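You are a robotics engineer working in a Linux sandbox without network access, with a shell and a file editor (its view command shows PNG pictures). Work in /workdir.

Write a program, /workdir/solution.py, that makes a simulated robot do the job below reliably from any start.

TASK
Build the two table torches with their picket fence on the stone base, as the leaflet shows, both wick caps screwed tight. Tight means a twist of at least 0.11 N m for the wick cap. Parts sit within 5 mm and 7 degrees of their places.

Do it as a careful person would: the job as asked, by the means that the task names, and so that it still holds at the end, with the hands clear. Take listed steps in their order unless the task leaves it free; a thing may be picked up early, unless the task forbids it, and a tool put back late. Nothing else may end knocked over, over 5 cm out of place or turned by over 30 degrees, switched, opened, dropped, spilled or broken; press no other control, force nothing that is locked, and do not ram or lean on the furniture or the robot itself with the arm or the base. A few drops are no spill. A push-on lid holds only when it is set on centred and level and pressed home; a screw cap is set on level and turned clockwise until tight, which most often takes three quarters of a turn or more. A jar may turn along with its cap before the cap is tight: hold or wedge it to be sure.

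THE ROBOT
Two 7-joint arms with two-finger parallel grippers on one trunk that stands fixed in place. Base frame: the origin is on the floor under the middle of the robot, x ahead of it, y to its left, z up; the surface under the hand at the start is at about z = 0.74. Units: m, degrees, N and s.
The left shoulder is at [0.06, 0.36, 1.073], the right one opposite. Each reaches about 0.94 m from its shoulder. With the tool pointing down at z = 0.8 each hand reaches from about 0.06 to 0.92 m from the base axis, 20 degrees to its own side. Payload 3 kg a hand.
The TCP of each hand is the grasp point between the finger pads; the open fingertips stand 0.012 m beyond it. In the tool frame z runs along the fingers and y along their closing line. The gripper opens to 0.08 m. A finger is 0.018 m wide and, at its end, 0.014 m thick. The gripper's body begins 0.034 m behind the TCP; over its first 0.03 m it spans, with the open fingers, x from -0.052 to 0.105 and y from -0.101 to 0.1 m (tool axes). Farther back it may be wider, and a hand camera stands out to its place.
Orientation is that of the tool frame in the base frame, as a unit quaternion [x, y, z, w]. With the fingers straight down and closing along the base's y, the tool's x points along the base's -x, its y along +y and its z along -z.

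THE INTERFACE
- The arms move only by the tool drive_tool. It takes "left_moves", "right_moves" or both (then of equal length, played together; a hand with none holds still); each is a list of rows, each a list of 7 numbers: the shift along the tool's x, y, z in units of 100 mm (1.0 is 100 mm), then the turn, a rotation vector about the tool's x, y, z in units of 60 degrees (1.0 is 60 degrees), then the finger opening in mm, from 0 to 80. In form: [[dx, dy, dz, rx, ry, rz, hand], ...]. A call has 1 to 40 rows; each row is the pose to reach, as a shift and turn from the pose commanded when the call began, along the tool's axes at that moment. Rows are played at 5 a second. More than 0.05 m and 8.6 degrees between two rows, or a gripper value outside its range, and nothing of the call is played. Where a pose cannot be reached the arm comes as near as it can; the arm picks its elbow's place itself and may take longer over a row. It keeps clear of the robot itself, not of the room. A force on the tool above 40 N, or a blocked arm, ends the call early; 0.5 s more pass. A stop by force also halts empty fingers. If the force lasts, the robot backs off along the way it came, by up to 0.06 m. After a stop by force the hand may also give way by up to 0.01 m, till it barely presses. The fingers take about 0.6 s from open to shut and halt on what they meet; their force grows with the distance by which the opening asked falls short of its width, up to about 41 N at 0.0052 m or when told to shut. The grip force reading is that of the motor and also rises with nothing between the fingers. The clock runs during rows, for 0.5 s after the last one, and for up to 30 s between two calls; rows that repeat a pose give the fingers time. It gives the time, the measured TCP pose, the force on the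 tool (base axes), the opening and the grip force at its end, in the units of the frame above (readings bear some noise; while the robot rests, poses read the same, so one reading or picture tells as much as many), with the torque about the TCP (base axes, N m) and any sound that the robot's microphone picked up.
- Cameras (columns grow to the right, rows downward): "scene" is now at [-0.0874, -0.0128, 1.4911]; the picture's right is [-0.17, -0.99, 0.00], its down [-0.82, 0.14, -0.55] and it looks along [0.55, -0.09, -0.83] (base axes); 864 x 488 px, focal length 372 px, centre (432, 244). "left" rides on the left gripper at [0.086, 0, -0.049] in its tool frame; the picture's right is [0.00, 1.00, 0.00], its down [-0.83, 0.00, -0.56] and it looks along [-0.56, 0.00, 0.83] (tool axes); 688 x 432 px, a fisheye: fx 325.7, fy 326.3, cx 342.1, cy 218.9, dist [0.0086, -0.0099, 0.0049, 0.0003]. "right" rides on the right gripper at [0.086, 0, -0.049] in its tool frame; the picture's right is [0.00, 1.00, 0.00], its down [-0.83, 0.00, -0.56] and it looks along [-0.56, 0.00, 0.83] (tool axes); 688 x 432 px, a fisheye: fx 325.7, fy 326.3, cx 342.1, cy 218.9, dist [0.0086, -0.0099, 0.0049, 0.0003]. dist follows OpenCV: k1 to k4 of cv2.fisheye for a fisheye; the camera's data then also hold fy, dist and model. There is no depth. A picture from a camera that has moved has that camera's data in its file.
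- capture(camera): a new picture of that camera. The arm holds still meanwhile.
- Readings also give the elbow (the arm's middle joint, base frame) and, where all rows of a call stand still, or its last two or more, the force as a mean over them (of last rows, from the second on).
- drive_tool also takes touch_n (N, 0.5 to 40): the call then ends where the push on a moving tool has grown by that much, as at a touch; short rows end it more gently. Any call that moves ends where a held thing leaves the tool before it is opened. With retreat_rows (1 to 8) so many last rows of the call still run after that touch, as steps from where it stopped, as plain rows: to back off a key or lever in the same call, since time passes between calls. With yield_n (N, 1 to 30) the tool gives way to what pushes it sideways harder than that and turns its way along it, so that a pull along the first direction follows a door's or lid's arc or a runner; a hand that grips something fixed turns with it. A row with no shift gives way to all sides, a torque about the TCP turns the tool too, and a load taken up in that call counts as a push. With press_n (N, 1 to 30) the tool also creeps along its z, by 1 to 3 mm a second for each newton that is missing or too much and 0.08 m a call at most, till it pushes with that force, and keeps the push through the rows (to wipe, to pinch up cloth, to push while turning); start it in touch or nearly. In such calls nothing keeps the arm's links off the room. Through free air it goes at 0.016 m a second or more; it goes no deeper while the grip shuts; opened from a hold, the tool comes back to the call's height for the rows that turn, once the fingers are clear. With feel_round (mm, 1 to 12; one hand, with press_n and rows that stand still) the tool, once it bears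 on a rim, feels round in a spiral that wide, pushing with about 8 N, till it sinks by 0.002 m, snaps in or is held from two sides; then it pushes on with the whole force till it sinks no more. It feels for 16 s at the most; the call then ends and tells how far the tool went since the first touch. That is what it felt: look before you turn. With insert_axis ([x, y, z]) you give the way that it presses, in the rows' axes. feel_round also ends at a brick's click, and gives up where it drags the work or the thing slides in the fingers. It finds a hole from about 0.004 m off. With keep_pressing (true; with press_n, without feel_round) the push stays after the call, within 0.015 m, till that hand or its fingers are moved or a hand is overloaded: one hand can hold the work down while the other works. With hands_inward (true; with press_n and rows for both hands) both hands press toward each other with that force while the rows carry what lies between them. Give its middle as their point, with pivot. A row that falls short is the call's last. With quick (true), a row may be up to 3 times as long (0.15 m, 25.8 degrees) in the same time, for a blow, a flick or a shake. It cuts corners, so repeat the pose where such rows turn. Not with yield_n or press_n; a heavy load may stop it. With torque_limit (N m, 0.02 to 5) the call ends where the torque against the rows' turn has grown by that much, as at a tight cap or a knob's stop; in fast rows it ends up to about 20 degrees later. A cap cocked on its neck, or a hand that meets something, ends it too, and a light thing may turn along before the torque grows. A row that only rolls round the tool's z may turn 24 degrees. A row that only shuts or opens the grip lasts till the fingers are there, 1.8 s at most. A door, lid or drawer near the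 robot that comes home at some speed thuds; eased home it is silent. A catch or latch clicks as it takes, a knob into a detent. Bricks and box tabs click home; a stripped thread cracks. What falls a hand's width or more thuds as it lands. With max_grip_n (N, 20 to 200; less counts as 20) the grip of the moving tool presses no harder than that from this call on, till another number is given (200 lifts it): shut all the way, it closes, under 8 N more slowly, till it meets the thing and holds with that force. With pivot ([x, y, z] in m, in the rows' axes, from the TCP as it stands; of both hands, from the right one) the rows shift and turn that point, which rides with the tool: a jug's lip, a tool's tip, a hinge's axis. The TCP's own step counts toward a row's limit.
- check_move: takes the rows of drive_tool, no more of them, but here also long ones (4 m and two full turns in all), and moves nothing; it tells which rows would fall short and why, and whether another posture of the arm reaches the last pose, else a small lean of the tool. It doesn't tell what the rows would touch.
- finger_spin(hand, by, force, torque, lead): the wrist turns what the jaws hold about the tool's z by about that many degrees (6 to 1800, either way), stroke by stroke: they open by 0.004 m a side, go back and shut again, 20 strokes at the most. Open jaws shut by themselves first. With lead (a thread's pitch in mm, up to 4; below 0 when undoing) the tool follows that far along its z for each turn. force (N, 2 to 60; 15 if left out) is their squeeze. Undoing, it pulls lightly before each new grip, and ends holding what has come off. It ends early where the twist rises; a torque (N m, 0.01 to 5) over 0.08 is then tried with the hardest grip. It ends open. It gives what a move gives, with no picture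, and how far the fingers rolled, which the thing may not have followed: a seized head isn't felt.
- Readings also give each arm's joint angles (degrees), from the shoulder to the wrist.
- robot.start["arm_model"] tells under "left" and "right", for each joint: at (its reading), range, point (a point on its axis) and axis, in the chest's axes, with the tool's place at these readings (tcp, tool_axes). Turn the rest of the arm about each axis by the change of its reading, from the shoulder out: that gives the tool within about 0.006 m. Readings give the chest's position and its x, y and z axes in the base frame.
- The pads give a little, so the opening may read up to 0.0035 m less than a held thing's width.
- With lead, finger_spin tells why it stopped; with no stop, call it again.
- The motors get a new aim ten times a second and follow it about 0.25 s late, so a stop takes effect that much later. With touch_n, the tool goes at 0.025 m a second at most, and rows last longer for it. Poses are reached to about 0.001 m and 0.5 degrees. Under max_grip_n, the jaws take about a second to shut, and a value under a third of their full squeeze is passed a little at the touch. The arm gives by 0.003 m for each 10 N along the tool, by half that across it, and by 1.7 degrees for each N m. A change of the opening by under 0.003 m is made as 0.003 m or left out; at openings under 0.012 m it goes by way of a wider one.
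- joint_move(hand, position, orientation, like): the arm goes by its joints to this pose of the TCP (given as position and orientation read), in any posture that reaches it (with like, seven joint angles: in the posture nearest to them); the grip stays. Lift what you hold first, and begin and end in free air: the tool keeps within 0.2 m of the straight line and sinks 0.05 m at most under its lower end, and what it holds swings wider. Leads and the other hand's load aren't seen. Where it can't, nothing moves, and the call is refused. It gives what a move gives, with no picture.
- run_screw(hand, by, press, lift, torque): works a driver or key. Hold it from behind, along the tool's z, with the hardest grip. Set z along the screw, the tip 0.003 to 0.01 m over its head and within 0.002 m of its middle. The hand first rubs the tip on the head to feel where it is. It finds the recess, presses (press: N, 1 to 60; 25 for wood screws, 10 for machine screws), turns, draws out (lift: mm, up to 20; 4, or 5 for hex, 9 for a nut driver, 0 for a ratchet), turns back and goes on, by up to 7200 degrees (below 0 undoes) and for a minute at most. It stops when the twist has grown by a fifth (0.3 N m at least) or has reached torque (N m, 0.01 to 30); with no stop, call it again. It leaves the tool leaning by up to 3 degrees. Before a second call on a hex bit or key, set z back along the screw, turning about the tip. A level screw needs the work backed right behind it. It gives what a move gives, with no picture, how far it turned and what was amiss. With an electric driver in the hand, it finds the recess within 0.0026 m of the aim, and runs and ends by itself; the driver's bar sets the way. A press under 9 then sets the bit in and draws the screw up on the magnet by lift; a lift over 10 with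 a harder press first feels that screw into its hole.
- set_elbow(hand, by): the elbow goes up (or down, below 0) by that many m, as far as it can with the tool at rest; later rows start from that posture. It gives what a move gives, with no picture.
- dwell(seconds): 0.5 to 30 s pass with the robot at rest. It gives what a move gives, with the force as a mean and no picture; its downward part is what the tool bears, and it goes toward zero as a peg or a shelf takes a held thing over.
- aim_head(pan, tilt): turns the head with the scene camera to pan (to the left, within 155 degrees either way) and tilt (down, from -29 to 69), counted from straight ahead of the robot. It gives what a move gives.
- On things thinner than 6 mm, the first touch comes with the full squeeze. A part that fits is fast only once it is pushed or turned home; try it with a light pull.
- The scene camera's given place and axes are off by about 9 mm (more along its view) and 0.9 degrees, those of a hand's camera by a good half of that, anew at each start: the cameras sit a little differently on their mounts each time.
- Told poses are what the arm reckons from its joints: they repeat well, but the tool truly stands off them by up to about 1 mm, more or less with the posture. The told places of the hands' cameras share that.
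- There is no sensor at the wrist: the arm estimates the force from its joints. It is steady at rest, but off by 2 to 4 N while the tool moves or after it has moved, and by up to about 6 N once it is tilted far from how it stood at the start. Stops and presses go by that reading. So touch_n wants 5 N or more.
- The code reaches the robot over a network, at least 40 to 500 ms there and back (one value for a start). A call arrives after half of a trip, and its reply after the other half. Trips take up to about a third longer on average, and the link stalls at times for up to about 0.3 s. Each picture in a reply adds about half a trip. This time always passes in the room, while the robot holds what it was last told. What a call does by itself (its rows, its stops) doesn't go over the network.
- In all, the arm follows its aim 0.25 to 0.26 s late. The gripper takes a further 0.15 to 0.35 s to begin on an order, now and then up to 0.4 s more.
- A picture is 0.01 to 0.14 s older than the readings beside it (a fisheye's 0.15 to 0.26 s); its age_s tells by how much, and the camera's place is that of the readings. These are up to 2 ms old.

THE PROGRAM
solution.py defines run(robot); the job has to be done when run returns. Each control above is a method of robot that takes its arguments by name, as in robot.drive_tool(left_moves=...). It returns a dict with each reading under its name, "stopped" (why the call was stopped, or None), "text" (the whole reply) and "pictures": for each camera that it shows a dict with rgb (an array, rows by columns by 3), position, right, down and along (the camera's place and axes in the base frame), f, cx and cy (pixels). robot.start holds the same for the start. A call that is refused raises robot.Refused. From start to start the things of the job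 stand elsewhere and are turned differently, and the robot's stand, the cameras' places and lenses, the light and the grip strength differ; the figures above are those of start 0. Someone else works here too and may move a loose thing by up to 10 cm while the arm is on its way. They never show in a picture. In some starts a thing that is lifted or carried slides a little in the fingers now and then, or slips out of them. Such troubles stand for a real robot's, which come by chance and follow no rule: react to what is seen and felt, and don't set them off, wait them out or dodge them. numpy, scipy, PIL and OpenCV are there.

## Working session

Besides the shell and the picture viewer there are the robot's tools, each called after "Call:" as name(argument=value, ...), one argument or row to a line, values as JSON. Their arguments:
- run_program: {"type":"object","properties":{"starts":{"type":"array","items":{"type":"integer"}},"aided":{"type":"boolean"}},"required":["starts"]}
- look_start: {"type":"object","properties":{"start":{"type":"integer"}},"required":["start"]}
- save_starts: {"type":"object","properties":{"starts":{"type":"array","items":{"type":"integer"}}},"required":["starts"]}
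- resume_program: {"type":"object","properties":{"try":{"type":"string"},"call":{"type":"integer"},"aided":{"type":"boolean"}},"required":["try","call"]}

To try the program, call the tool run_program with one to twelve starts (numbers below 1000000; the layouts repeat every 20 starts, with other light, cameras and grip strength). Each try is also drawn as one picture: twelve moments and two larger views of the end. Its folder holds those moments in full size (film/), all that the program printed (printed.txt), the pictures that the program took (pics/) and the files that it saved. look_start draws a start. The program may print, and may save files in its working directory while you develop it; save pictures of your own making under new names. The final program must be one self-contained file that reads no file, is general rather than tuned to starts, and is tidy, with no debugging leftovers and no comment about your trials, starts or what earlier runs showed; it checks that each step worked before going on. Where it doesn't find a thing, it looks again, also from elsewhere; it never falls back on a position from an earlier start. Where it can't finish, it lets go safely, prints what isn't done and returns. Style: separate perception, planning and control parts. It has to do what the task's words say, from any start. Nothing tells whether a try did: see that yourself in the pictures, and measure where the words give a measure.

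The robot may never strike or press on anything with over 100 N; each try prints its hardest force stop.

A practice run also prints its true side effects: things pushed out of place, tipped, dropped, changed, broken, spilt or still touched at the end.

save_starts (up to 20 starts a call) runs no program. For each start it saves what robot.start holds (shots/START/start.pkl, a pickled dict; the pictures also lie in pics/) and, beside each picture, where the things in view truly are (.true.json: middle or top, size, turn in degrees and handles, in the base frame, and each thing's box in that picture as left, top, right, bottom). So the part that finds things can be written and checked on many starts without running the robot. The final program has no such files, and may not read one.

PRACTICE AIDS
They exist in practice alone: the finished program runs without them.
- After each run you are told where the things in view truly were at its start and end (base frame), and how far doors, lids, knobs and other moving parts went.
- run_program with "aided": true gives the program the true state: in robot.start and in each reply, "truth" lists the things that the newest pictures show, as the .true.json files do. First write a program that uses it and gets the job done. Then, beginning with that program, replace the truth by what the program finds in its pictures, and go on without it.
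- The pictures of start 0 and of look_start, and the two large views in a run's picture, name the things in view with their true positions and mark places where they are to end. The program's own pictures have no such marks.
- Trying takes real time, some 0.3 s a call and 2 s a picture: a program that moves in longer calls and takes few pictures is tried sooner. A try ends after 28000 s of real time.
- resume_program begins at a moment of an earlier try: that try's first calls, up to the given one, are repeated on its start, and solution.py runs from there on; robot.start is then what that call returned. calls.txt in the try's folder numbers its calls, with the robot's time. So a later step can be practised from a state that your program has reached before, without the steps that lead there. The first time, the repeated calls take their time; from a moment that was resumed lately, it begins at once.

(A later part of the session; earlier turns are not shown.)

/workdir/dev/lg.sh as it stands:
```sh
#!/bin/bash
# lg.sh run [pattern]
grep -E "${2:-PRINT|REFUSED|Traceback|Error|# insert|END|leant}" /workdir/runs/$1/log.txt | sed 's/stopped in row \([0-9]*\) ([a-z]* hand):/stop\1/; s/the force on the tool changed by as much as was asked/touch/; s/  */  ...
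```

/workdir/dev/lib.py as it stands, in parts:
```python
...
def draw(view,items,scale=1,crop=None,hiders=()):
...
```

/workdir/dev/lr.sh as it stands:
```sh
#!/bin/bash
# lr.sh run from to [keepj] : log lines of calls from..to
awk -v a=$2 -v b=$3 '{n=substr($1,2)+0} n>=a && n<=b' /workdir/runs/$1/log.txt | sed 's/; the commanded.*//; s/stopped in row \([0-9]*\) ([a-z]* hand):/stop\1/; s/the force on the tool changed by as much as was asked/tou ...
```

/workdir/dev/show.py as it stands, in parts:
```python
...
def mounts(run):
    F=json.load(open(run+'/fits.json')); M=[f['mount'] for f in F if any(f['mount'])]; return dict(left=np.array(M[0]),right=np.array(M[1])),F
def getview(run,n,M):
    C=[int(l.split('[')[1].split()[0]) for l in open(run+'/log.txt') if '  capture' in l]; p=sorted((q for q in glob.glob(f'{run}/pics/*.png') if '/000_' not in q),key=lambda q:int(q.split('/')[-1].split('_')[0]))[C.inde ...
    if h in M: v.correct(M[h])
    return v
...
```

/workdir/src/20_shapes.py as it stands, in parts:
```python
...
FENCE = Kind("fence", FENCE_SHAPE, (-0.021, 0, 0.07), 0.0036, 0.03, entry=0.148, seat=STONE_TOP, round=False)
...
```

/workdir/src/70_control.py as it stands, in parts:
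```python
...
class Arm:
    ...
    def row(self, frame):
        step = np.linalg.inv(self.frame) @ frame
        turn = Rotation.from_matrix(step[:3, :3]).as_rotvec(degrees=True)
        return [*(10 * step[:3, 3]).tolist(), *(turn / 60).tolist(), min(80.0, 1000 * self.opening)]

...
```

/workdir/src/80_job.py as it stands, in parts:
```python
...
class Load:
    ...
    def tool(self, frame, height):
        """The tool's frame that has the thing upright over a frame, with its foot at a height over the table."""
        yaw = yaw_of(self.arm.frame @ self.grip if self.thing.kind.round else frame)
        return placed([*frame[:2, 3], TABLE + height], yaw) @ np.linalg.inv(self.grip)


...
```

Call:
run_program(
  starts=[118,100,104,105,109,117,112,101],
)

```text
start 118: the program ran to its end; ended at 577 s after 317 calls; force stops 0; side effects: none; picture: runs/020_start118/film.png
truly, at the start (base frame, m): small picket fence middle [0.637, -0.007, 0.779], turned -99.0 degrees; bamboo cane middle [0.76, 0.267, 0.816], turned -76.0 degrees; torch basket middle [0.624, 0.199, 0.784], turned 130.0 degrees; torch canister middle [0.73, -0.271, 0.773], turned 24.0 degrees; bamboo cane middle [0.775, 0.205, 0.816], turned -76.0 degrees; torch basket middle [0.632, 0.297, 0.784], turned 2.0 degrees; torch canister middle [0.596, -0.256, 0.773], turned -98.0 degrees; wick cap middle [0.723, -0.199, 0.756], turned 39.0 degrees; wick cap middle [0.642, -0.181, 0.756], turned 178.0 degrees; torch base stone middle [0.75, -0.02, 0.758], turned -90.0 degrees; cane holder middle [0.768, 0.236, 0.755], turned -76.0 degrees; leaflet middle [1.04, -0.324, 0.873], turned -110.0 degrees
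truly, at the end (base frame, m): small picket fence middle [0.6, -0.075, 0.779], turned -99.0 degrees; bamboo cane middle [0.75, -0.09, 0.818], turned -79.0 degrees; torch basket middle [0.624, 0.199, 0.784], turned 130.0 degrees; torch canister middle [0.73, -0.271, 0.773], turned 24.0 degrees; bamboo cane middle [0.75, 0.05, 0.818], turned -11.0 degrees; torch basket middle [0.632, 0.297, 0.784], turned 2.0 degrees; torch canister middle [0.596, -0.256, 0.773], turned -98.0 degrees; wick cap middle [0.723, -0.199, 0.756], turned 39.0 degrees; wick cap middle [0.642, -0.181, 0.756], turned 178.0 degrees; cane holder middle [0.768, 0.236, 0.755], turned -76.0 degrees
Trying to fit the picket fence: the hand met something on its way to the fence.
Trying to fit the picket fence: the fence does not go onto its seat.
Trying to fit the picket fence: the fence does not go onto its seat.
Trying to fit the picket fence: the fence does not go onto its seat.
Not done: fit the picket fence, fit the left basket, fit the right basket, fit the left canister, fit the right canister, fit the left cap, tighten the left cap, fit the right cap, tighten the right cap.

start 100: the program ran to its end; ended at 500 s after 236 calls; force stops 0; side effects: none; picture: runs/020_start100/film.png
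truly, at the start (base frame, m): small picket fence middle [0.316, 0.067, 0.779], turned -76.0 degrees; bamboo cane middle [0.398, 0.288, 0.816], turned -88.0 degrees; torch basket middle [0.321, 0.275, 0.784], turned -9.0 degrees; torch canister middle [0.552, -0.244, 0.773], turned -41.0 degrees; bamboo cane middle [0.401, 0.224, 0.816], turned -88.0 degrees; torch basket middle [0.541, 0.221, 0.784], turned 168.0 degrees; torch canister middle [0.376, -0.29, 0.773], turned 103.0 degrees; wick cap middle [0.359, -0.41, 0.756], turned 6.0 degrees; wick cap middle [0.492, -0.394, 0.756], turned 177.0 degrees; leaflet middle [0.729, -0.26, 0.873], turned -87.0 degrees; pink rugby ball middle [0.6, 0.36, 0.796], turned -87.0 degrees; torch base stone middle [0.45, -0.02, 0.758], turned -90.0 degrees; cane holder middle [0.399, 0.256, 0.755], turned -88.0 degrees
truly, at the end (base frame, m): small picket fence middle [0.448, -0.019, 0.815], turned -90.0 degrees; bamboo cane middle [0.45, 0.05, 0.818], turned -168.0 degrees; torch basket middle [0.451, 0.05, 0.91], turned -9.0 degrees; torch canister middle [0.601, -0.299, 0.761], turned -90.0 degrees; bamboo cane middle [0.45, -0.09, 0.818], turned -78.0 degrees; torch basket middle [0.429, 0.143, 0.765], turned -133.0 degrees; torch canister middle [0.399, -0.264, 0.773], turned 103.0 degrees; wick cap middle [0.359, -0.41, 0.756], turned 6.0 degrees; wick cap middle [0.492, -0.394, 0.756], turned 177.0 degrees; pink rugby ball middle [0.6, 0.36, 0.796], turned -87.0 degrees; cane holder middle [0.399, 0.256, 0.755], turned -88.0 degrees; leaflet middle [0.729, -0.26, 0.873], turned -87.0 degrees
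Trying to fit the right basket: stopped in row 5 (left hand): the held thing left the tool; the commanded pose is now the measured one.
Trying to fit the right basket: stopped in row 14 (right hand): the held thing left the tool; the commanded pose is now the measured one.
Trying to fit the right basket: there was no clear way for the basket.
Trying to fit the right basket: there was no clear way for the basket.
Not done: fit the right basket, fit the left canister, fit the right canister, fit the left cap, tighten the left cap, fit the right cap, tighten the right cap.

start 104: the program ran to its end; ended at 805 s after 316 calls; force stops 0; side effects: none; picture: runs/020_start104/film.png
truly, at the start (base frame, m): small picket fence middle [0.471, -0.098, 0.779], turned 100.0 degrees; bamboo cane middle [0.593, 0.265, 0.816], turned -89.0 degrees; torch basket middle [0.496, 0.202, 0.784], turned -146.0 degrees; torch canister middle [0.768, 0.098, 0.773], turned 66.0 degrees; bamboo cane middle [0.595, 0.201, 0.816], turned -89.0 degrees; torch basket middle [0.552, 0.392, 0.784], turned -140.0 degrees; torch canister middle [0.674, -0.215, 0.773], turned -16.0 degrees; wick cap middle [0.486, -0.314, 0.756], turned -171.0 degrees; wick cap middle [0.465, -0.248, 0.756], turned -85.0 degrees; cane holder middle [0.594, 0.233, 0.755], turned -89.0 degrees; torch base stone middle [0.6, 0.03, 0.758], turned -90.0 degrees; pink rugby ball middle [0.75, 0.41, 0.796], turned -87.0 degrees; leaflet middle [0.935, -0.205, 0.873], turned -84.0 degrees
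truly, at the end (base frame, m): small picket fence middle [0.598, 0.03, 0.815], turned -90.0 degrees; bamboo cane middle [0.6, -0.04, 0.818], turned -87.0 degrees; torch basket middle [0.6, -0.04, 0.91], turned -116.0 degrees; torch canister middle [0.742, -0.034, 0.773], turned -39.0 degrees; bamboo cane middle [0.6, 0.1, 0.818], turned -34.0 degrees; torch basket middle [0.6, 0.1, 0.91], turned -139.0 degrees; torch canister middle [0.601, 0.1, 0.944], turned -91.0 degrees; wick cap middle [0.486, -0.314, 0.756], turned -171.0 degrees; wick cap middle [0.674, -0.343, 0.756], turned -87.0 degrees; pink rugby ball middle [0.75, 0.41, 0.796], turned -87.0 degrees; cane holder middle [0.594, 0.233, 0.755], turned -89.0 degrees
Trying to fit the left canister: the canister is no longer where it was.
Trying to fit the right canister: there was no clear way for the canister.
Trying to fit the right canister: there was no clear way for the canister.
Trying to fit the right canister: there was no clear way for the canister.
Trying to fit the right canister: there was no clear way for the canister.
Not done: fit the right canister, fit the left cap, tighten the left cap, fit the right cap, tighten the right cap.

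start 105: the program ran to its end; ended at 786 s after 301 calls; force stops 0; side effects: none; picture: runs/020_start105/film.png
truly, at the start (base frame, m): small picket fence middle [0.317, -0.017, 0.779], turned -84.0 degrees; bamboo cane middle [0.57, 0.193, 0.816], turned -76.0 degrees; torch basket middle [0.469, 0.385, 0.784], turned 37.0 degrees; torch canister middle [0.449, -0.251, 0.773], turned -29.0 degrees; bamboo cane middle [0.586, 0.131, 0.816], turned -76.0 degrees; torch basket middle [0.398, 0.228, 0.784], turned -69.0 degrees; torch canister middle [0.521, -0.294, 0.773], turned -91.0 degrees; wick cap middle [0.545, -0.16, 0.756], turned 35.0 degrees; wick cap middle [0.385, -0.326, 0.756], turned -141.0 degrees; leaflet middle [0.74, -0.314, 0.873], turned -85.0 degrees; pink rugby ball middle [0.6, 0.36, 0.796], turned -87.0 degrees; cane holder middle [0.578, 0.162, 0.755], turned -76.0 degrees; torch base stone middle [0.45, -0.02, 0.758], turned -90.0 degrees
truly, at the end (base frame, m): small picket fence middle [0.447, -0.019, 0.815], turned -90.0 degrees; bamboo cane middle [0.45, -0.09, 0.818], turned -90.0 degrees; torch basket middle [0.45, -0.09, 0.91], turned 16.0 degrees; torch canister middle [0.45, -0.091, 0.944], turned -26.0 degrees; bamboo cane middle [0.45, 0.05, 0.818], turned -91.0 degrees; torch basket middle [0.451, 0.051, 0.91], turned -69.0 degrees; torch canister middle [0.451, 0.05, 0.944], turned -91.0 degrees; wick cap middle [0.451, 0.05, 0.983], turned 34.0 degrees; wick cap middle [0.45, -0.091, 0.983], turned -139.0 degrees; pink rugby ball middle [0.6, 0.36, 0.796], turned -87.0 degrees; leaflet middle [0.74, -0.314, 0.873], turned -85.0 degrees; cane holder middle [0.578, 0.162, 0.755],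 turned -76.0 degrees
Trying to fit the right basket: the basket is no longer where it was.
Both torches are built and their caps are tight.

start 109: the program ran to its end; ended at 560 s after 238 calls; force stops 0; side effects: none; picture: runs/020_start109/film.png
truly, at the start (base frame, m): small picket fence middle [0.361, -0.092, 0.779], turned -115.0 degrees; bamboo cane middle [0.491, 0.288, 0.816], turned -52.0 degrees; torch basket middle [0.397, 0.351, 0.784], turned 173.0 degrees; torch canister middle [0.473, -0.374, 0.773], turned -8.0 degrees; bamboo cane middle [0.53, 0.237, 0.816], turned -52.0 degrees; torch basket middle [0.516, 0.394, 0.784], turned -42.0 degrees; torch canister middle [0.601, -0.158, 0.773], turned 38.0 degrees; wick cap middle [0.619, 0.053, 0.756], turned -124.0 degrees; wick cap middle [0.461, -0.264, 0.756], turned -57.0 degrees; cane holder middle [0.51, 0.263, 0.755], turned -52.0 degrees; pink rugby ball middle [0.65, 0.41, 0.796], turned -87.0 degrees; torch base stone middle [0.5, 0.03, 0.758], turned -90.0 degrees; leaflet middle [0.781, -0.202, 0.873], turned -90.0 degrees
truly, at the end (base frame, m): small picket fence middle [0.361, -0.092, 0.779], turned -115.0 degrees; bamboo cane middle [0.498, -0.001, 0.846], turned -64.0 degrees; torch basket middle [0.397, 0.351, 0.784], turned 173.0 degrees; torch canister middle [0.473, -0.374, 0.773], turned -8.0 degrees; bamboo cane middle [0.5, 0.1, 0.818], turned -22.0 degrees; torch basket middle [0.516, 0.394, 0.784], turned -42.0 degrees; torch canister middle [0.53, -0.181, 0.773], turned 38.0 degrees; wick cap middle [0.672, 0.142, 0.752], turned 149.0 degrees; wick cap middle [0.535, -0.285, 0.756], turned 153.0 degrees; pink rugby ball middle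 [0.65, 0.41, 0.796], turned -87.0 degrees; cane holder middle [0.51, 0.262, 0.755], turned -53.0 degrees; leaflet middle [0.781, -0.202, 0.873], turned -90.0 degrees
Trying to fit the right cane: stopped in row 12 (left hand): the held thing left the tool; the commanded pose is now the measured one.
Trying to fit the right cane: stopped in row 33 (left hand): the held thing left the tool; the commanded pose is now the measured one.
Trying to fit the right cane: there was no clear way for the cane.
Trying to fit the right cane: there was no clear way for the cane.
Not done: fit the right cane, fit the picket fence, fit the left basket, fit the right basket, fit the left canister, fit the right canister, fit the left cap, tighten the left cap, fit the right cap, tighten the right cap.

start 117: the program ran to its end; ended at 899 s after 306 calls; force stops 0; side effects: none; picture: runs/020_start117/film.png
truly, at the start (base frame, m): small picket fence middle [0.381, -0.097, 0.779], turned 79.0 degrees; bamboo cane middle [0.485, 0.357, 0.816], turned -89.0 degrees; torch basket middle [0.66, 0.175, 0.784], turned -58.0 degrees; torch canister middle [0.571, -0.279, 0.773], turned -95.0 degrees; bamboo cane middle [0.487, 0.293, 0.816], turned -89.0 degrees; torch basket middle [0.393, 0.315, 0.784], turned 150.0 degrees; torch canister middle [0.437, -0.358, 0.773], turned 116.0 degrees; wick cap middle [0.539, -0.138, 0.756], turned -28.0 degrees; wick cap middle [0.508, -0.257, 0.756], turned 24.0 degrees; leaflet middle [0.738, -0.231, 0.873], turned -84.0 degrees; torch base stone middle [0.5, 0.03, 0.758], turned -90.0 degrees; cane holder middle [0.486, 0.325, 0.755], turned -89.0 degrees; pink rugby ball middle [0.65, 0.41, 0.796], turned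 -87.0 degrees
truly, at the end (base frame, m): small picket fence middle [0.498, 0.03, 0.815], turned -90.0 degrees; bamboo cane middle [0.5, -0.04, 0.818], turned -88.0 degrees; torch basket middle [0.499, -0.04, 0.91], turned -12.0 degrees; torch canister middle [0.499, 0.101, 0.944], turned -97.0 degrees; bamboo cane middle [0.501, 0.1, 0.818], turned -32.0 degrees; torch basket middle [0.501, 0.101, 0.91], turned 149.0 degrees; torch canister middle [0.499, -0.039, 0.944], turned 101.0 degrees; wick cap middle [0.499, -0.039, 0.983], turned 92.0 degrees; wick cap middle [0.499, 0.101, 0.983], turned 25.0 degrees; pink rugby ball middle [0.65, 0.41, 0.796], turned -87.0 degrees; cane holder middle [0.486, 0.325, 0.755], turned -89.0 degrees; leaflet middle [0.738, -0.231, 0.873], turned -84.0 degrees
Both torches are built and their caps are tight.

start 112: the program ran to its end; ended at 876 s after 305 calls; force stops 0; side effects: none; picture: runs/020_start112/film.png
truly, at the start (base frame, m): small picket fence middle [0.37, -0.051, 0.779], turned 71.0 degrees; bamboo cane middle [0.493, 0.275, 0.816], turned -94.0 degrees; torch basket middle [0.354, 0.124, 0.784], turned 68.0 degrees; torch canister middle [0.45, -0.383, 0.773], turned 162.0 degrees; bamboo cane middle [0.489, 0.211, 0.816], turned -94.0 degrees; torch basket middle [0.393, 0.225, 0.784], turned 129.0 degrees; torch canister middle [0.446, -0.202, 0.773], turned 27.0 degrees; wick cap middle [0.562, -0.157, 0.756], turned 10.0 degrees; wick cap middle [0.455, -0.282, 0.756], turned -42.0 degrees; pink rugby ball middle [0.65, 0.41, 0.796], turned -87.0 degrees; cane holder middle [0.491, 0.243, 0.755], turned -94.0 degrees; leaflet middle [0.814, -0.25, 0.873], turned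 -107.0 degrees; torch base stone middle [0.5, 0.03, 0.758], turned -90.0 degrees
truly, at the end (base frame, m): small picket fence middle [0.497, 0.03, 0.815], turned -90.0 degrees; bamboo cane middle [0.5, -0.04, 0.818], turned -95.0 degrees; torch basket middle [0.5, 0.099, 0.91], turned 39.0 degrees; torch canister middle [0.499, -0.04, 0.944], turned 162.0 degrees; bamboo cane middle [0.5, 0.099, 0.818], turned -17.0 degrees; torch basket middle [0.499, -0.039, 0.91], turned -19.0 degrees; torch canister middle [0.499, 0.098, 0.944], turned 42.0 degrees; wick cap middle [0.499, -0.04, 0.983], turned -80.0 degrees; wick cap middle [0.499, 0.097, 0.983], turned -13.0 degrees; pink rugby ball middle [0.65, 0.41, 0.796], turned -87.0 degrees; cane holder middle [0.491, 0.243, 0.755], turned -94.0 degrees; leaflet middle [0.814, -0.25, 0.873], turned -107.0 degrees
Trying to fit the right basket: the hand met something on its way to the basket.
Both torches are built and their caps are tight.

start 101: the program ran to its end; ended at 804 s after 288 calls; force stops 0; side effects: none; picture: runs/020_start101/film.png
truly, at the start (base frame, m): small picket fence middle [0.301, 0.04, 0.779], turned 94.0 degrees; bamboo cane middle [0.432, 0.292, 0.816], turned -107.0 degrees; torch basket middle [0.42, 0.431, 0.784], turned 154.0 degrees; torch canister middle [0.423, -0.15, 0.773], turned -3.0 degrees; bamboo cane middle [0.413, 0.231, 0.816], turned -107.0 degrees; torch basket middle [0.314, 0.288, 0.784], turned -145.0 degrees; torch canister middle [0.308, -0.182, 0.773], turned 178.0 degrees; wick cap middle [0.514, -0.219, 0.756], turned -24.0 degrees; wick cap middle [0.345, -0.12, 0.756], turned 125.0 degrees; leaflet middle [0.748,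 -0.193, 0.873], turned -103.0 degrees; pink rugby ball middle [0.6, 0.41, 0.796], turned -87.0 degrees; torch base stone middle [0.45, 0.03, 0.758], turned -90.0 degrees; cane holder middle [0.423, 0.262, 0.755], turned -107.0 degrees
truly, at the end (base frame, m): small picket fence middle [0.448, 0.031, 0.815], turned -90.0 degrees; bamboo cane middle [0.45, 0.101, 0.818], turned -170.0 degrees; torch basket middle [0.45, 0.101, 0.91], turned 154.0 degrees; torch canister middle [0.451, 0.102, 0.944], turned -62.0 degrees; bamboo cane middle [0.45, -0.039, 0.818], turned -102.0 degrees; torch basket middle [0.449, -0.039, 0.91], turned -160.0 degrees; torch canister middle [0.45, -0.04, 0.944], turned -78.0 degrees; wick cap middle [0.451, 0.102, 0.983], turned -25.0 degrees; wick cap middle [0.45, -0.04, 0.983], turned 130.0 degrees; pink rugby ball middle [0.6, 0.41, 0.796], turned -87.0 degrees; cane holder middle [0.422, 0.262, 0.755], turned -107.0 degrees; leaflet middle [0.748, -0.193, 0.873], turned -103.0 degrees
Both torches are built and their caps are tight.
```

```bash
cd /workdir; for r in 100 109; do echo == $r; grep -B2 "stopped in.*left the tool" runs/020_start$r/log.txt | grep -v PRINT | sed 's/j=\[[^]]*\]//; s/  */ /g' | cut -c1-170;  dev/lg.sh 020_start$r 'PRINT|# find_parts' 300; done
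```

```text
== 100
[122 246] l drive p=[540.6 221.6 810.3] yaw 45.2 pit 11.9 w=52.4 F=[1.1, -1.2, -1.2] 
[123 254] l drive p=[ 540.2 221.5 1054.6] yaw 45.2 pit 11.9 w=52.4 F=[0.8, -1.1, -1.7] 
[124 256] l drive p=[ 503. 91.5 1055.2] yaw 45.0 pit 12.0 w=0.0 F=[1.7, -1.5, -1.4] heard: thud stopped in row 5 (left hand): the held thing left the tool
--
[156 322] r drive p=[ 556.1 -245.4 1054.4] yaw 0.3 pit -0.2 w=40.6 F=[2.0, -0.1, -0.3] 
[157 324] r drive p=[ 549.7 -299.9 1055.1] yaw -0.1 pit 0.3 w=40.6 F=[1.7, 0.5, -0.9] 
[158 327] r drive p=[ 548.6 -299.6 833.9] yaw -0.1 pit -0.3 w=30.6 F=[0.7, 0.2, -1.2] stopped in row 14 (right hand): the held thing left the tool
[29 40] # find_parts [('cane', [-5.0, 25.0]), ('cane', [-5.0, 31.0]), ('fence', [-13.0, 9.0]), ('basket', [-13.0, 30.0]), ('basket', [9.0, 24.0]), ('canister', [10.0, -23.0]), ('canister', [-7.0, -27.0]), ('cap', [-9.0, -39.0]), ('cap', [4.0, -38.0])] cpu 8.1
[124 256] PRINT Trying to fit the right basket: stop5 the held thing left the tool; the commanded pose is now the measured one.
[149 291] # find_parts [('basket_f', [-5.0, 17.0]), ('canister', [10.0, -23.0]), ('canister', [-7.0, -27.0]), ('cap', [4.0, -38.0]), ('cap', [-9.0, -39.0])] cpu 7.6
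[158 327] PRINT Trying to fit the right basket: stop14 the held thing left the tool; the commanded pose is now the measured one.
[187 375] # find_parts [('basket_f', [-5.0, 17.0]), ('canister_f', [13.0, -28.0]), ('canister', [-7.0, -27.0]), ('cap', [4.0, -38.0]), ('cap', [-9.0, -39.0])] cpu 5.8
[200 423] PRINT Trying to fit the right basket: there was no clear way for the basket.
[223 454] # find_parts [('basket_f', [-5.0, 17.0]), ('canister_f', [13.0, -28.0]), ('canister', [-12.0, -25.0]), ('cap', [4.0, -38.0]), ('cap', [-9.0, -39.0])] cpu 5.1
[236 500] PRINT Trying to fit the right basket: there was no clear way for the basket.
[236 500] PRINT Not done: fit the right basket, fit the left canister, fit the right canister, fit the left cap, tighten the left cap, fit the right cap, tighten the right cap.
== 109
[68 162] l drive p=[492.8 287.9 868.5] yaw -0.2 pit -0.2 w=19.1 F=[-0.3, -0.2, -1.3] 
[69 168] l drive p=[ 492.3 288.6 1054.2] yaw -0.2 pit -0.2 w=19.1 F=[-0.8, -0.9, -0.7] 
[70 171] l drive p=[ 501. -39.3 1055.9] yaw -0.1 pit 0.2 w=0.0 F=[-1.1, 1.2, -1.2] heard: thud stopped in row 12 (left hand): the held thing left the tool
--
[120 288] l drive T p=[658.4 151.4 757.9] yaw -104.9 pit -11.8 w=54.0 F=[-1.1, -1.4, 0.1] 
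[121 290] l drive p=[658.4 151.4 757.8] yaw -104.9 pit -11.8 w=31.0 F=[-1.2, -1.5, 0.1] 
[122 296] l drive p=[658.3 151.2 980.7] yaw -104.9 pit -11.9 w=0.0 F=[-0.6, -1.6, -0.7] heard: thud stopped in row 33 (left hand): the held thing left the tool
[29 42] # find_parts [('cane', [3.0, 21.0]), ('cane', [-1.0, 26.0]), ('fence', [-14.0, -12.0]), ('basket', [-10.0, 32.0]), ('basket', [2.0, 36.0]), ('canister', [10.0, -19.0]), ('canister', [-3.0, -40.0]), ('cap', [12.0, 2.0]), ('cap', [-4.0, -30.0])] cpu 8.4
[70 171] PRINT Trying to fit the right cane: stop12 the held thing left the tool; the commanded pose is now the measured one.
[95 210] # find_parts [('cane_f', [-12.0, -10.0]), ('basket', [2.0, 37.0]), ('basket', [-10.0, 32.0]), ('canister', [10.0, -19.0]), ('canister', [-3.0, -40.0]), ('cap', [16.0, 12.0]), ('cap', [-4.0, -29.0])] cpu 7.5
[115 250] # find_parts [('cane_f', [-12.0, -10.0]), ('basket', [2.0, 37.0]), ('basket', [-10.0, 32.0]), ('canister', [10.0, -19.0]), ('canister', [-3.0, -40.0]), ('cap', [16.0, 12.0]), ('cap', [-4.0, -29.0])] cpu 5.1
[122 296] PRINT Trying to fit the right cane: stop33 the held thing left the tool; the commanded pose is now the measured one.
[147 336] # find_parts [('cane_f', [-12.0, -10.0]), ('basket', [2.0, 37.0]), ('basket', [-10.0, 32.0]), ('canister', [10.0, -19.0]), ('canister', [-3.0, -40.0]), ('cap', [-4.0, -30.0]), ('cap_f', [17.0, 12.0])] cpu 8.6
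[167 378] # find_parts [('cane_f', [-12.0, -10.0]), ('basket', [2.0, 37.0]), ('basket', [-10.0, 32.0]), ('canister', [10.0, -19.0]), ('canister', [-3.0, -40.0]), ('cap', [-4.0, -30.0]), ('cap_f', [17.0, 12.0])] cpu 5.2
[183 438] PRINT Trying to fit the right cane: there was no clear way for the cane.
[205 471] # find_parts [('cane_f', [-12.0, -10.0]), ('basket', [2.0, 37.0]), ('basket', [-10.0, 32.0]), ('canister', [10.0, -19.0]), ('canister', [-3.0, -40.0]), ('cap', [3.0, -32.0]), ('cap_f', [17.0, 12.0])] cpu 8.4
[225 512] # find_parts [('cane_f', [-12.0, -10.0]), ('basket', [2.0, 37.0]), ('basket', [-10.0, 32.0]), ('canister', [10.0, -19.0]), ('canister', [-3.0, -40.0]), ('cap', [3.0, -32.0]), ('cap_f', [17.0, 12.0])] cpu 4.9
[238 560] PRINT Trying to fit the right cane: there was no clear way for the cane.
[238 560] PRINT Not done: fit the right cane, fit the picket fence, fit the left basket, fit the right basket, fit the left canister, fit the right canister, fit the left cap, tighten the left cap, fit the right cap, tighten the right cap.
```

```bash
cd /workdir; dev/lg.sh 020_start118 'PRINT|# transfer' 150;  n=$(grep -m1 -n "fit fence HELD" runs/020_start118/log.txt | sed 's/.*\[\([0-9]*\) [0-9]*\].*/\1/' ); grep -m1 "fit fence HELD" runs/020_start118/log.txt | cut -c1-12
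```

```text
[29 41] # transfer ('cap', array([ -2.8, -17.9]), 'right pitch 0 yaw 90 0 cost 1.07 via 000') cpu 0.4
[29 41] # transfer ('cap', array([-10.9, -16.1]), 'right pitch 0 yaw 0 0 cost 0.53 via 000') cpu 0.4
[29 41] # transfer ('cane', array([ 1. , 28.6]), 'left pitch 0 yaw 90 0 cost 0.74 via 000') cpu 0.3
[29 41] # transfer ('cane', array([ 2.5, 22.5]), 'left pitch 0 yaw -60 0 cost 0.65 via 000') cpu 0.3
[48 92] # transfer ('cane', array([ 0.9, 28.8]), 'left pitch 24 yaw 0 0 cost 1.60 via 000') cpu 0.2
[67 132] # transfer ('fence', array([-11.1, 1.4]), 'left pitch 0 yaw -98 -89 cost 2.55 via 000') cpu 0.1
[70 141] PRINT Trying to fit the picket fence: the hand met something on its way to the fence.
[96 180] # transfer ('cap', array([ -2.8, -17.9]), 'right pitch 0 yaw 90 0 cost 1.07 via 000') cpu 0.4
[96 180] # transfer ('cap', array([-10.9, -16.1]), 'right pitch 0 yaw 0 0 cost 0.53 via 000') cpu 0.4
[96 180] # transfer ('fence', array([-14.4, -5.9]), 'right pitch 0 yaw 81 89 cost 2.61 via 000') cpu 0.1
[146 272] PRINT Trying to fit the picket fence: the fence does not go onto its seat.
[178 326] # transfer ('cap', array([ -2.8, -17.9]), 'right pitch 0 yaw 90 0 cost 1.07 via 000') cpu 0.4
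[178 326] # transfer ('cap', array([-10.9, -16.1]), 'right pitch 0 yaw 0 0 cost 0.53 via 000') cpu 0.5
[178 326] # transfer ('fence', array([-14.5, -5.8]), 'right pitch 0 yaw 81 89 cost 2.37 via 000') cpu 0.1
[228 418] PRINT Trying to fit the picket fence: the fence does not go onto its seat.
[260 472] # transfer ('cap', array([ -2.7, -17.9]), 'right pitch 0 yaw 90 0 cost 1.07 via 000') cpu 0.4
[260 472] # transfer ('cap', array([-10.9, -16.1]), 'right pitch 0 yaw 0 0 cost 0.53 via 000') cpu 0.5
[260 472] # transfer ('fence', array([-14.6, -5.6]), 'right pitch 0 yaw 81 89 cost 2.29 via 000') cpu 0.1
[310 558] PRINT Trying to fit the picket fence: the fence does not go onto its seat.
[317 577] PRINT Not done: fit the picket fence, fit the left basket, fit the right basket, fit the left canister, fit the right canister, fit the left
[108 215]   
```

```bash
cd /workdir; dev/lg.sh 020_start104 'PRINT|# transfer|# find_parts' 200 | uniq | tail -42; ls runs/020_start104
```

```text
[100 242] # transfer ('basket', array([-4.9, 36.4]), 'left pitch 0 yaw 0 0 cost 0.34 via 000') cpu 0.3
[100 242] # transfer ('basket', array([-10.4, 17.3]), 'left pitch 0 yaw 0 0 cost 0.39 via 000') cpu 0.7
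[118 284] # transfer ('basket', array([-10.4, 17.2]), 'left pitch 0 yaw 0 30 cost 0.50 via 000') cpu 0.7
[136 328] # transfer ('canister', array([ 7.5, -24.7]), 'right pitch 0 yaw 0 0 cost 0.38 via 000') cpu 0.4
[136 328] # transfer ('canister', array([14.3, -6.4]), None) cpu 2.0
[138 333] PRINT Trying to fit the left canister: the canister is no longer where it was.
[163 374] # find_parts [('canister', [5.0, -34.0]), ('canister', [14.0, -6.0]), ('cap', [-13.0, -28.0]), ('cap', [-11.0, -34.0])] cpu 3.1
[163 374] # transfer ('canister', array([14.2, -6.4]), None) cpu 2.2
[163 374] # transfer ('canister', array([14.2, -6.4]), None) cpu 1.5
[163 374] # transfer ('canister', array([14.2, -6.4]), None) cpu 2.0
[163 374] # transfer ('canister', array([14.2, -6.4]), None) cpu 1.7
[163 374] # transfer ('canister', array([14.2, -6.4]), None) cpu 2.3
[163 374] # transfer ('canister', array([14.2, -6.4]), None) cpu 1.5
[163 374] # transfer ('canister', array([ 5.4, -34. ]), 'right pitch 0 yaw 120 45 cost 1.07 via 100') cpu 1.1
[163 374] # transfer ('canister', array([14.2, -6.4]), None) cpu 2.5
[182 442] # transfer ('canister', array([14.2, -6.3]), None) cpu 2.2
[182 442] # transfer ('cap', array([-13.5, -27.7]), 'right pitch 0 yaw 60 60 cost 0.81 via 000') cpu 1.2
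[196 488] PRINT Trying to fit the right canister: there was no clear way for the canister.
[220 525] # find_parts [('canister', [14.0, -6.0]), ('cap', [-6.0, -26.0]), ('cap', [-11.0, -34.0])] cpu 3.0
[220 525] # transfer ('canister', array([14.2, -6.4]), None) cpu 1.3
[220 525] # transfer ('canister', array([14.2, -6.4]), None) cpu 1.0
[220 525] # transfer ('canister', array([14.2, -6.4]), None) cpu 1.1
[220 525] # transfer ('canister', array([14.2, -6.4]), None) cpu 1.2
[220 525] # transfer ('canister', array([14.2, -6.4]), None) cpu 1.0
[220 525] # transfer ('canister', array([14.2, -6.4]), None) cpu 1.5
[220 525] # transfer ('cap', array([ -6.3, -25.6]), 'right pitch 0 yaw 0 165 cost 1.26 via 010') cpu 2.6
[237 593] PRINT Trying to fit the right canister: there was no clear way for the canister.
[261 630] # find_parts [('canister', [14.0, -6.0]), ('cap', [-11.0, -34.0]), ('cap', [2.0, -34.0])] cpu 3.0
[261 630] # transfer ('canister', array([14.2, -6.4]), None) cpu 1.3
[261 630] # transfer ('canister', array([14.2, -6.4]), None) cpu 1.0
[261 630] # transfer ('canister', array([14.2, -6.4]), None) cpu 1.4
[261 630] # transfer ('cap', array([ 2.4, -34. ]), 'right pitch 0 yaw 105 105 cost 1.18 via 100') cpu 1.6
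[276 691] PRINT Trying to fit the right canister: there was no clear way for the canister.
[299 727] # find_parts [('canister', [14.0, -6.0]), ('cap', [-11.0, -34.0]), ('cap', [8.0, -30.0])] cpu 2.7
[299 727] # transfer ('canister', array([14.2, -6.4]), None) cpu 1.5
[299 727] # transfer ('canister', array([14.2, -6.4]), None) cpu 1.0
[299 727] # transfer ('canister', array([14.2, -6.4]), None) cpu 1.1
[299 727] # transfer ('canister', array([14.2, -6.4]), None) cpu 1.5
[299 727] # transfer ('canister', array([14.2, -6.4]), None) cpu 1.6
[299 727] # transfer ('cap', array([ 8.2, -30.4]), 'right pitch 0 yaw 0 195 cost 2.54 via 010') cpu 8.1
[316 805] PRINT Trying to fit the right canister: there was no clear way for the canister.
[316 805] PRINT Not done: fit the right canister, fit the left cap, tighten the left cap, fit the right cap, tighten the right cap.
calls.txt
film
film.png
fits.json
log.txt
pics
printed.txt
room163.npy
room220.npy
room261.npy
room29.npy
room299.npy
solution.py
```

View /workdir/runs/020_start104/film.png

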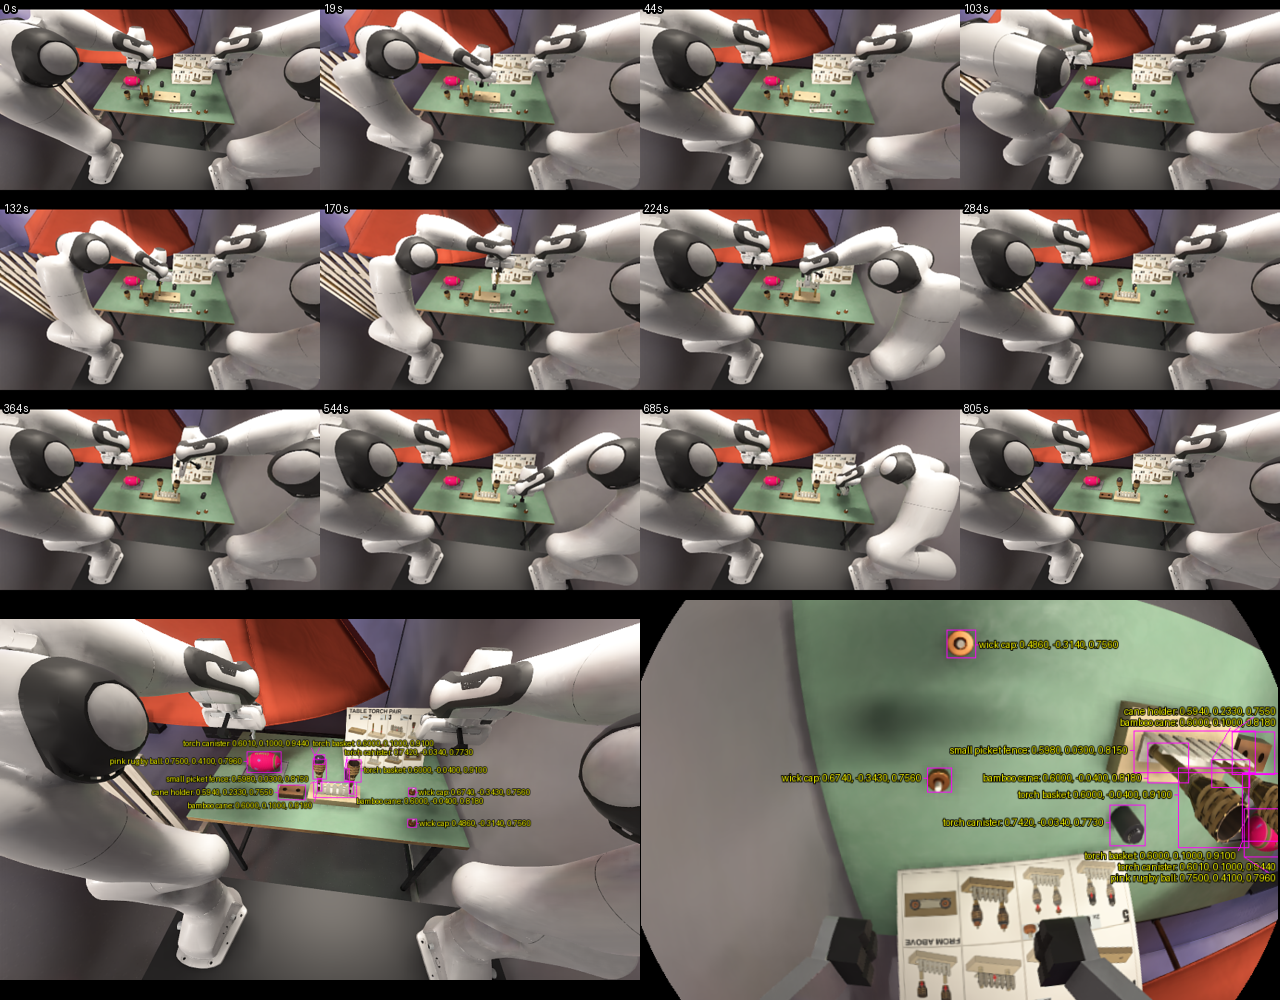

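```bash
cd /workdir; W=190 dev/lr.sh 020_start118 97 128 | cut -d' ' -f1,3- 
```

```text
[97 r drive p=[584.4 -73.9 894.7] yaw 81.4 pit 0.1 w=29.9 F=[0.4, 0.1, 2.4] 
[98 capture right
[98 fit fence n1 sup 0.76 at [604.5 -77.3 740. ] lean 0.0 yaw -8.9 by [-1.1 0.6 0. ] [0. 0. 0.1] 
[99 r drive T p=[584.2 -74.6 809.6] yaw 80.9 pit 0.1 w=29.9 F=[1.9, 1.0, 1.0] 
[100 capture right
[100 fit fence n1 sup 0.72 at [603.8 -77.2 740. ] lean 0.0 yaw -8.3 by [-0.7 -0.1 0. ] [0. 0. 0.6] 
[100 fit fence n1 sup 0.71 at [603.8 -77.3 740. ] lean 0.0 yaw -8.3 by [-0.7 -0.1 0. ] [0. 0. 0.6] 
[101 r drive T p=[582.6 -74.1 810.7] yaw 81.8 pit -0.4 w=29.9 F=[2.1, -0.4, 0.7] 
[102 r drive p=[582.6 -74.1 810.7] yaw 81.8 pit -0.4 w=3.7 F=[2.0, -0.5, 1.0] 
[103 r drive p=[ 583.5 -74.9 1054.8] yaw 81.8 pit -0.4 w=3.7 F=[1.5, 0.4, 0.5] 
[104 r drive p=[ 728.7 -19.8 1054.9] yaw 89.8 pit 0.2 w=3.7 F=[1.0, 1.1, 0.0] 
[105 r drive p=[660.5 -21.4 983.2] yaw 91.1 pit -0.2 w=3.7 F=[1.6, 0.6, -0.3] 
[106 capture right
[107 r drive p=[731.2 -19.1 984. ] yaw 91.1 pit -0.2 w=3.7 F=[0.7, 1.1, -0.1] 
[108 capture right
[108 fit fence HELD n2 sup 0.65 at [749.9 -23.3 913.3] lean 3.7 yaw 1.1 by [ 0.1 1.3 -0.2] [-0.8 3.8 -0.2] 
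[108 fit fence HELD n2 sup 0.81 at [749.6 -18.6 920.6] lean 1.3 yaw 1.1 by [-0.4 1. -7.8] [-1.2 0.4 -0.1] 
[108 fit stone n2 sup 1.00 at [749.1 -19.1 740. ] lean 0.0 yaw 0.0 by [-0.7 0.3 0. ] [0. 0. 0.1] 
[108 fit cane n2 sup 0.80 at [748.3 51. 747.1] lean 0.6 yaw 60.0 by [0.3 0.7 0. ] [-0.4 0.3 -0. ] 
[108 fit cane n2 sup 0.81 at [748.2 51.1 747.1] lean 0.7 yaw 60.0 by [ 0.4 0.8 -0. ] [-0.3 0.3 -0. ] 
[108 fit cane n2 sup 0.94 at [749. -88.8 746.9] lean 0.3 yaw 0.0 by [-0.8 0.7 -0.1] [ 0. -0.8 0. ] 
[109 r drive p=[729.3 -18.5 958.2] yaw 90.3 pit -0.3 w=3.7 F=[0.2, 0.3, 3.2] 
[110 r drive T p=[730.1 -17.6 958.1] yaw 90.3 pit -0.3 w=3.7 F=[-0.2, 0.6, 1.5]  stop5 touch
[111 r drive p=[729.7 -18.5 975.9] yaw 90.3 pit -0.3 w=3.7 F=[-0.9, 0.8, -0.2] 
[112 r drive p=[659.5 -18.8 974.3] yaw 90.3 pit 0.2 w=3.7 F=[0.9, 0.9, 0.6] 
[113 capture right
[114 r drive p=[729.7 -18.2 976.1] yaw 90.3 pit 0.2 w=3.7 F=[-0.9, 1.1, 0.3] 
[115 capture right
[115 fit fence HELD n2 sup 0.89 at [749.8 -17.4 912.9] lean 0.7 yaw 0.3 by [ 0.5 -0.2 0.2] [ 0. -0.6 -0. ] 
[115 fit fence HELD n2 sup 0.91 at [749.8 -17.8 912.7] lean 0.6 yaw 0.4 by [ 0.8 -0.2 0.5] [ 0.1 -0.5 -0.1] 
[115 fit stone n2 sup 0.99 at [749.5 -18.5 740. ] lean 0.0 yaw 0.0 by [0.4 0.6 0. ] [ 0. 0. -0.] 
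[115 fit cane n2 sup 0.84 at [748.7 51.6 747.1] lean 0.7 yaw 60.0 by [ 0.1 0. -0. ] [ 0.1 0. -0. ] 
[115 fit cane n2 sup 0.84 at [748.7 51.7 747.1] lean 0.7 yaw 60.0 by [ 0.1 0. -0. ] [ 0.1 0.1 -0. ] 
[115 fit cane n2 sup 0.93 at [749.5 -88. 746.9] lean 0.3 yaw 0.0 by [ 0.1 0.1 -0. ] [ 0.3 0. -0. ] 
[116 r drive p=[730. -18.2 958.3] yaw 89.8 pit -0.5 w=3.7 F=[0.7, 0.5, 3.3] 
[117 r drive T p=[730.6 -17.6 958.1] yaw 89.8 pit -0.6 w=3.7 F=[0.7, 0.2, 2.5]  stop5 touch
[118 r drive p=[730.1 -18.1 976.1] yaw 89.8 pit -0.6 w=3.7 F=[0.0, 1.4, 0.5] 
[119 r drive p=[659.5 -18.4 974.7] yaw 90.3 pit -0.6 w=3.7 F=[3.3, 1.2, -0.2] 
[120 capture right
[121 r drive p=[730. -17.1 976.1] yaw 90.4 pit -0.7 w=3.7 F=[0.3, 1.0, 1.6] 
[122 capture right
[122 fit fence HELD n2 sup 0.89 at [750. -17.1 912.8] lean 0.2 yaw 0.4 by [ 0.2 -0. 0.1] [-0. -0.3 -0. ] 
[122 fit fence HELD n2 sup 0.90 at [750. -17.1 912.6] lean 0.1 yaw 0.4 by [ 0.1 -0. 0.3] [ 0. -0.3 -0. ] 
[122 fit stone n2 sup 1.00 at [749.5 -19. 740. ] lean 0.0 yaw -0.0 by [ 0. -0.4 0. ] [ 0. 0. -0.] 
[122 fit cane n2 sup 0.81 at [748.8 51.3 747.1] lean 0.8 yaw 59.9 by [ 0.1 0. -0. ] [ 0. 0.1 -0. ] 
[122 fit cane n2 sup 0.79 at [748.8 51.4 747. ] lean 0.8 yaw 59.9 by [ 0.2 0. -0.1] [ 0. 0.1 -0. ] 
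[122 fit cane n2 sup 0.95 at [749.6 -88.3 746.9] lean 0.3 yaw -0.0 by [ 0.1 0.2 -0. ] [-0. 0. 0.] 
[123 r drive p=[731.7 -17.5 958.4] yaw 89.8 pit -0.7 w=3.7 F=[-0.3, 0.2, 3.7] 
[124 r drive T p=[732.2 -17.1 958.4] yaw 89.9 pit -0.6 w=3.7 F=[-0.2, -0.3, 2.0]  stop5 touch
[125 r drive p=[732.2 -17.8 976.3] yaw 89.9 pit -0.6 w=3.7 F=[0.8, 0.0, 0.5] 
[126 r drive p=[659.5 -18.5 974.5] yaw 90.3 pit -1.3 w=3.7 F=[1.3, 1.8, -0.6] 
[127 capture right
[128 r drive p=[730.9 -16.8 976.3] yaw 90.3 pit -0.7 w=3.7 F=[0.6, 0.1, -1.0] 
```

```bash
cd /workdir/dev; cat show.py; cat > v2.py <<'E'
from show import *
run='/workdir/runs/020_start118'; M,F=mounts(run); ims=[]
fs=[f for f in F if f['n']==108 and f['held']]
for f in fs:
    W=np.array(f['frame']); v1=getview(run,108,M); g=np.linalg.inv(v1.tool)@W; row=[]
    for c in (106,108):
        v=getview(run,c,M); row.append(draw(v,[(FENCE.shape,v.tool@g)],2,(700,640)))
    ims.append(np.hstack(row))
cv2.imwrite('/workdir/view/a.png',np.vstack(ims))
E
python3 v2.py
```

```text
# show.py run n n n ... : pictures of call n with the fits made after them
from lib import *
def mounts(run):
    F=json.load(open(run+'/fits.json')); M=[f['mount'] for f in F if any(f['mount'])]; return dict(left=np.array(M[0]),right=np.array(M[1])),F
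def getview(run,n,M):
    C=[int(l.split('[')[1].split()[0]) for l in open(run+'/log.txt') if '  capture' in l]; p=sorted((q for q in glob.glob(f'{run}/pics/*.png') if '/000_' not in q),key=lambda q:int(q.split('/')[-1].split('_')[0]))[C.index(n)]; v=vload(p); h=p[:-4].split('_')[-1]
    if h in M: v.correct(M[h])
    return v
if __name__=='__main__':
    run=glob.glob('/workdir/runs/'+sys.argv[1])[0]; M,F=mounts(run); ims=[]; full='full' in sys.argv; only=[a for a in sys.argv[2:] if a in SH]
    for n in [int(a) for a in sys.argv[2:] if a.isdigit()]:
        v=getview(run,n,M); m=min(f['n'] for f in F if f['n']>=n)
        it=[(SH[f['name']],np.array(f['frame'])) for f in F if f['n']==m and (not only or f['name'] in only) and not (f['held'] and m!=n)]
        im=draw(v,it,1) if full else draw(v,it,2,(500,600)); cv2.putText(im,str(n),(5,20),0,.7,(255,255,255),2); ims.append(im)
    sheet(ims,'/workdir/view/a.png',cols=2 if full else 3)
```

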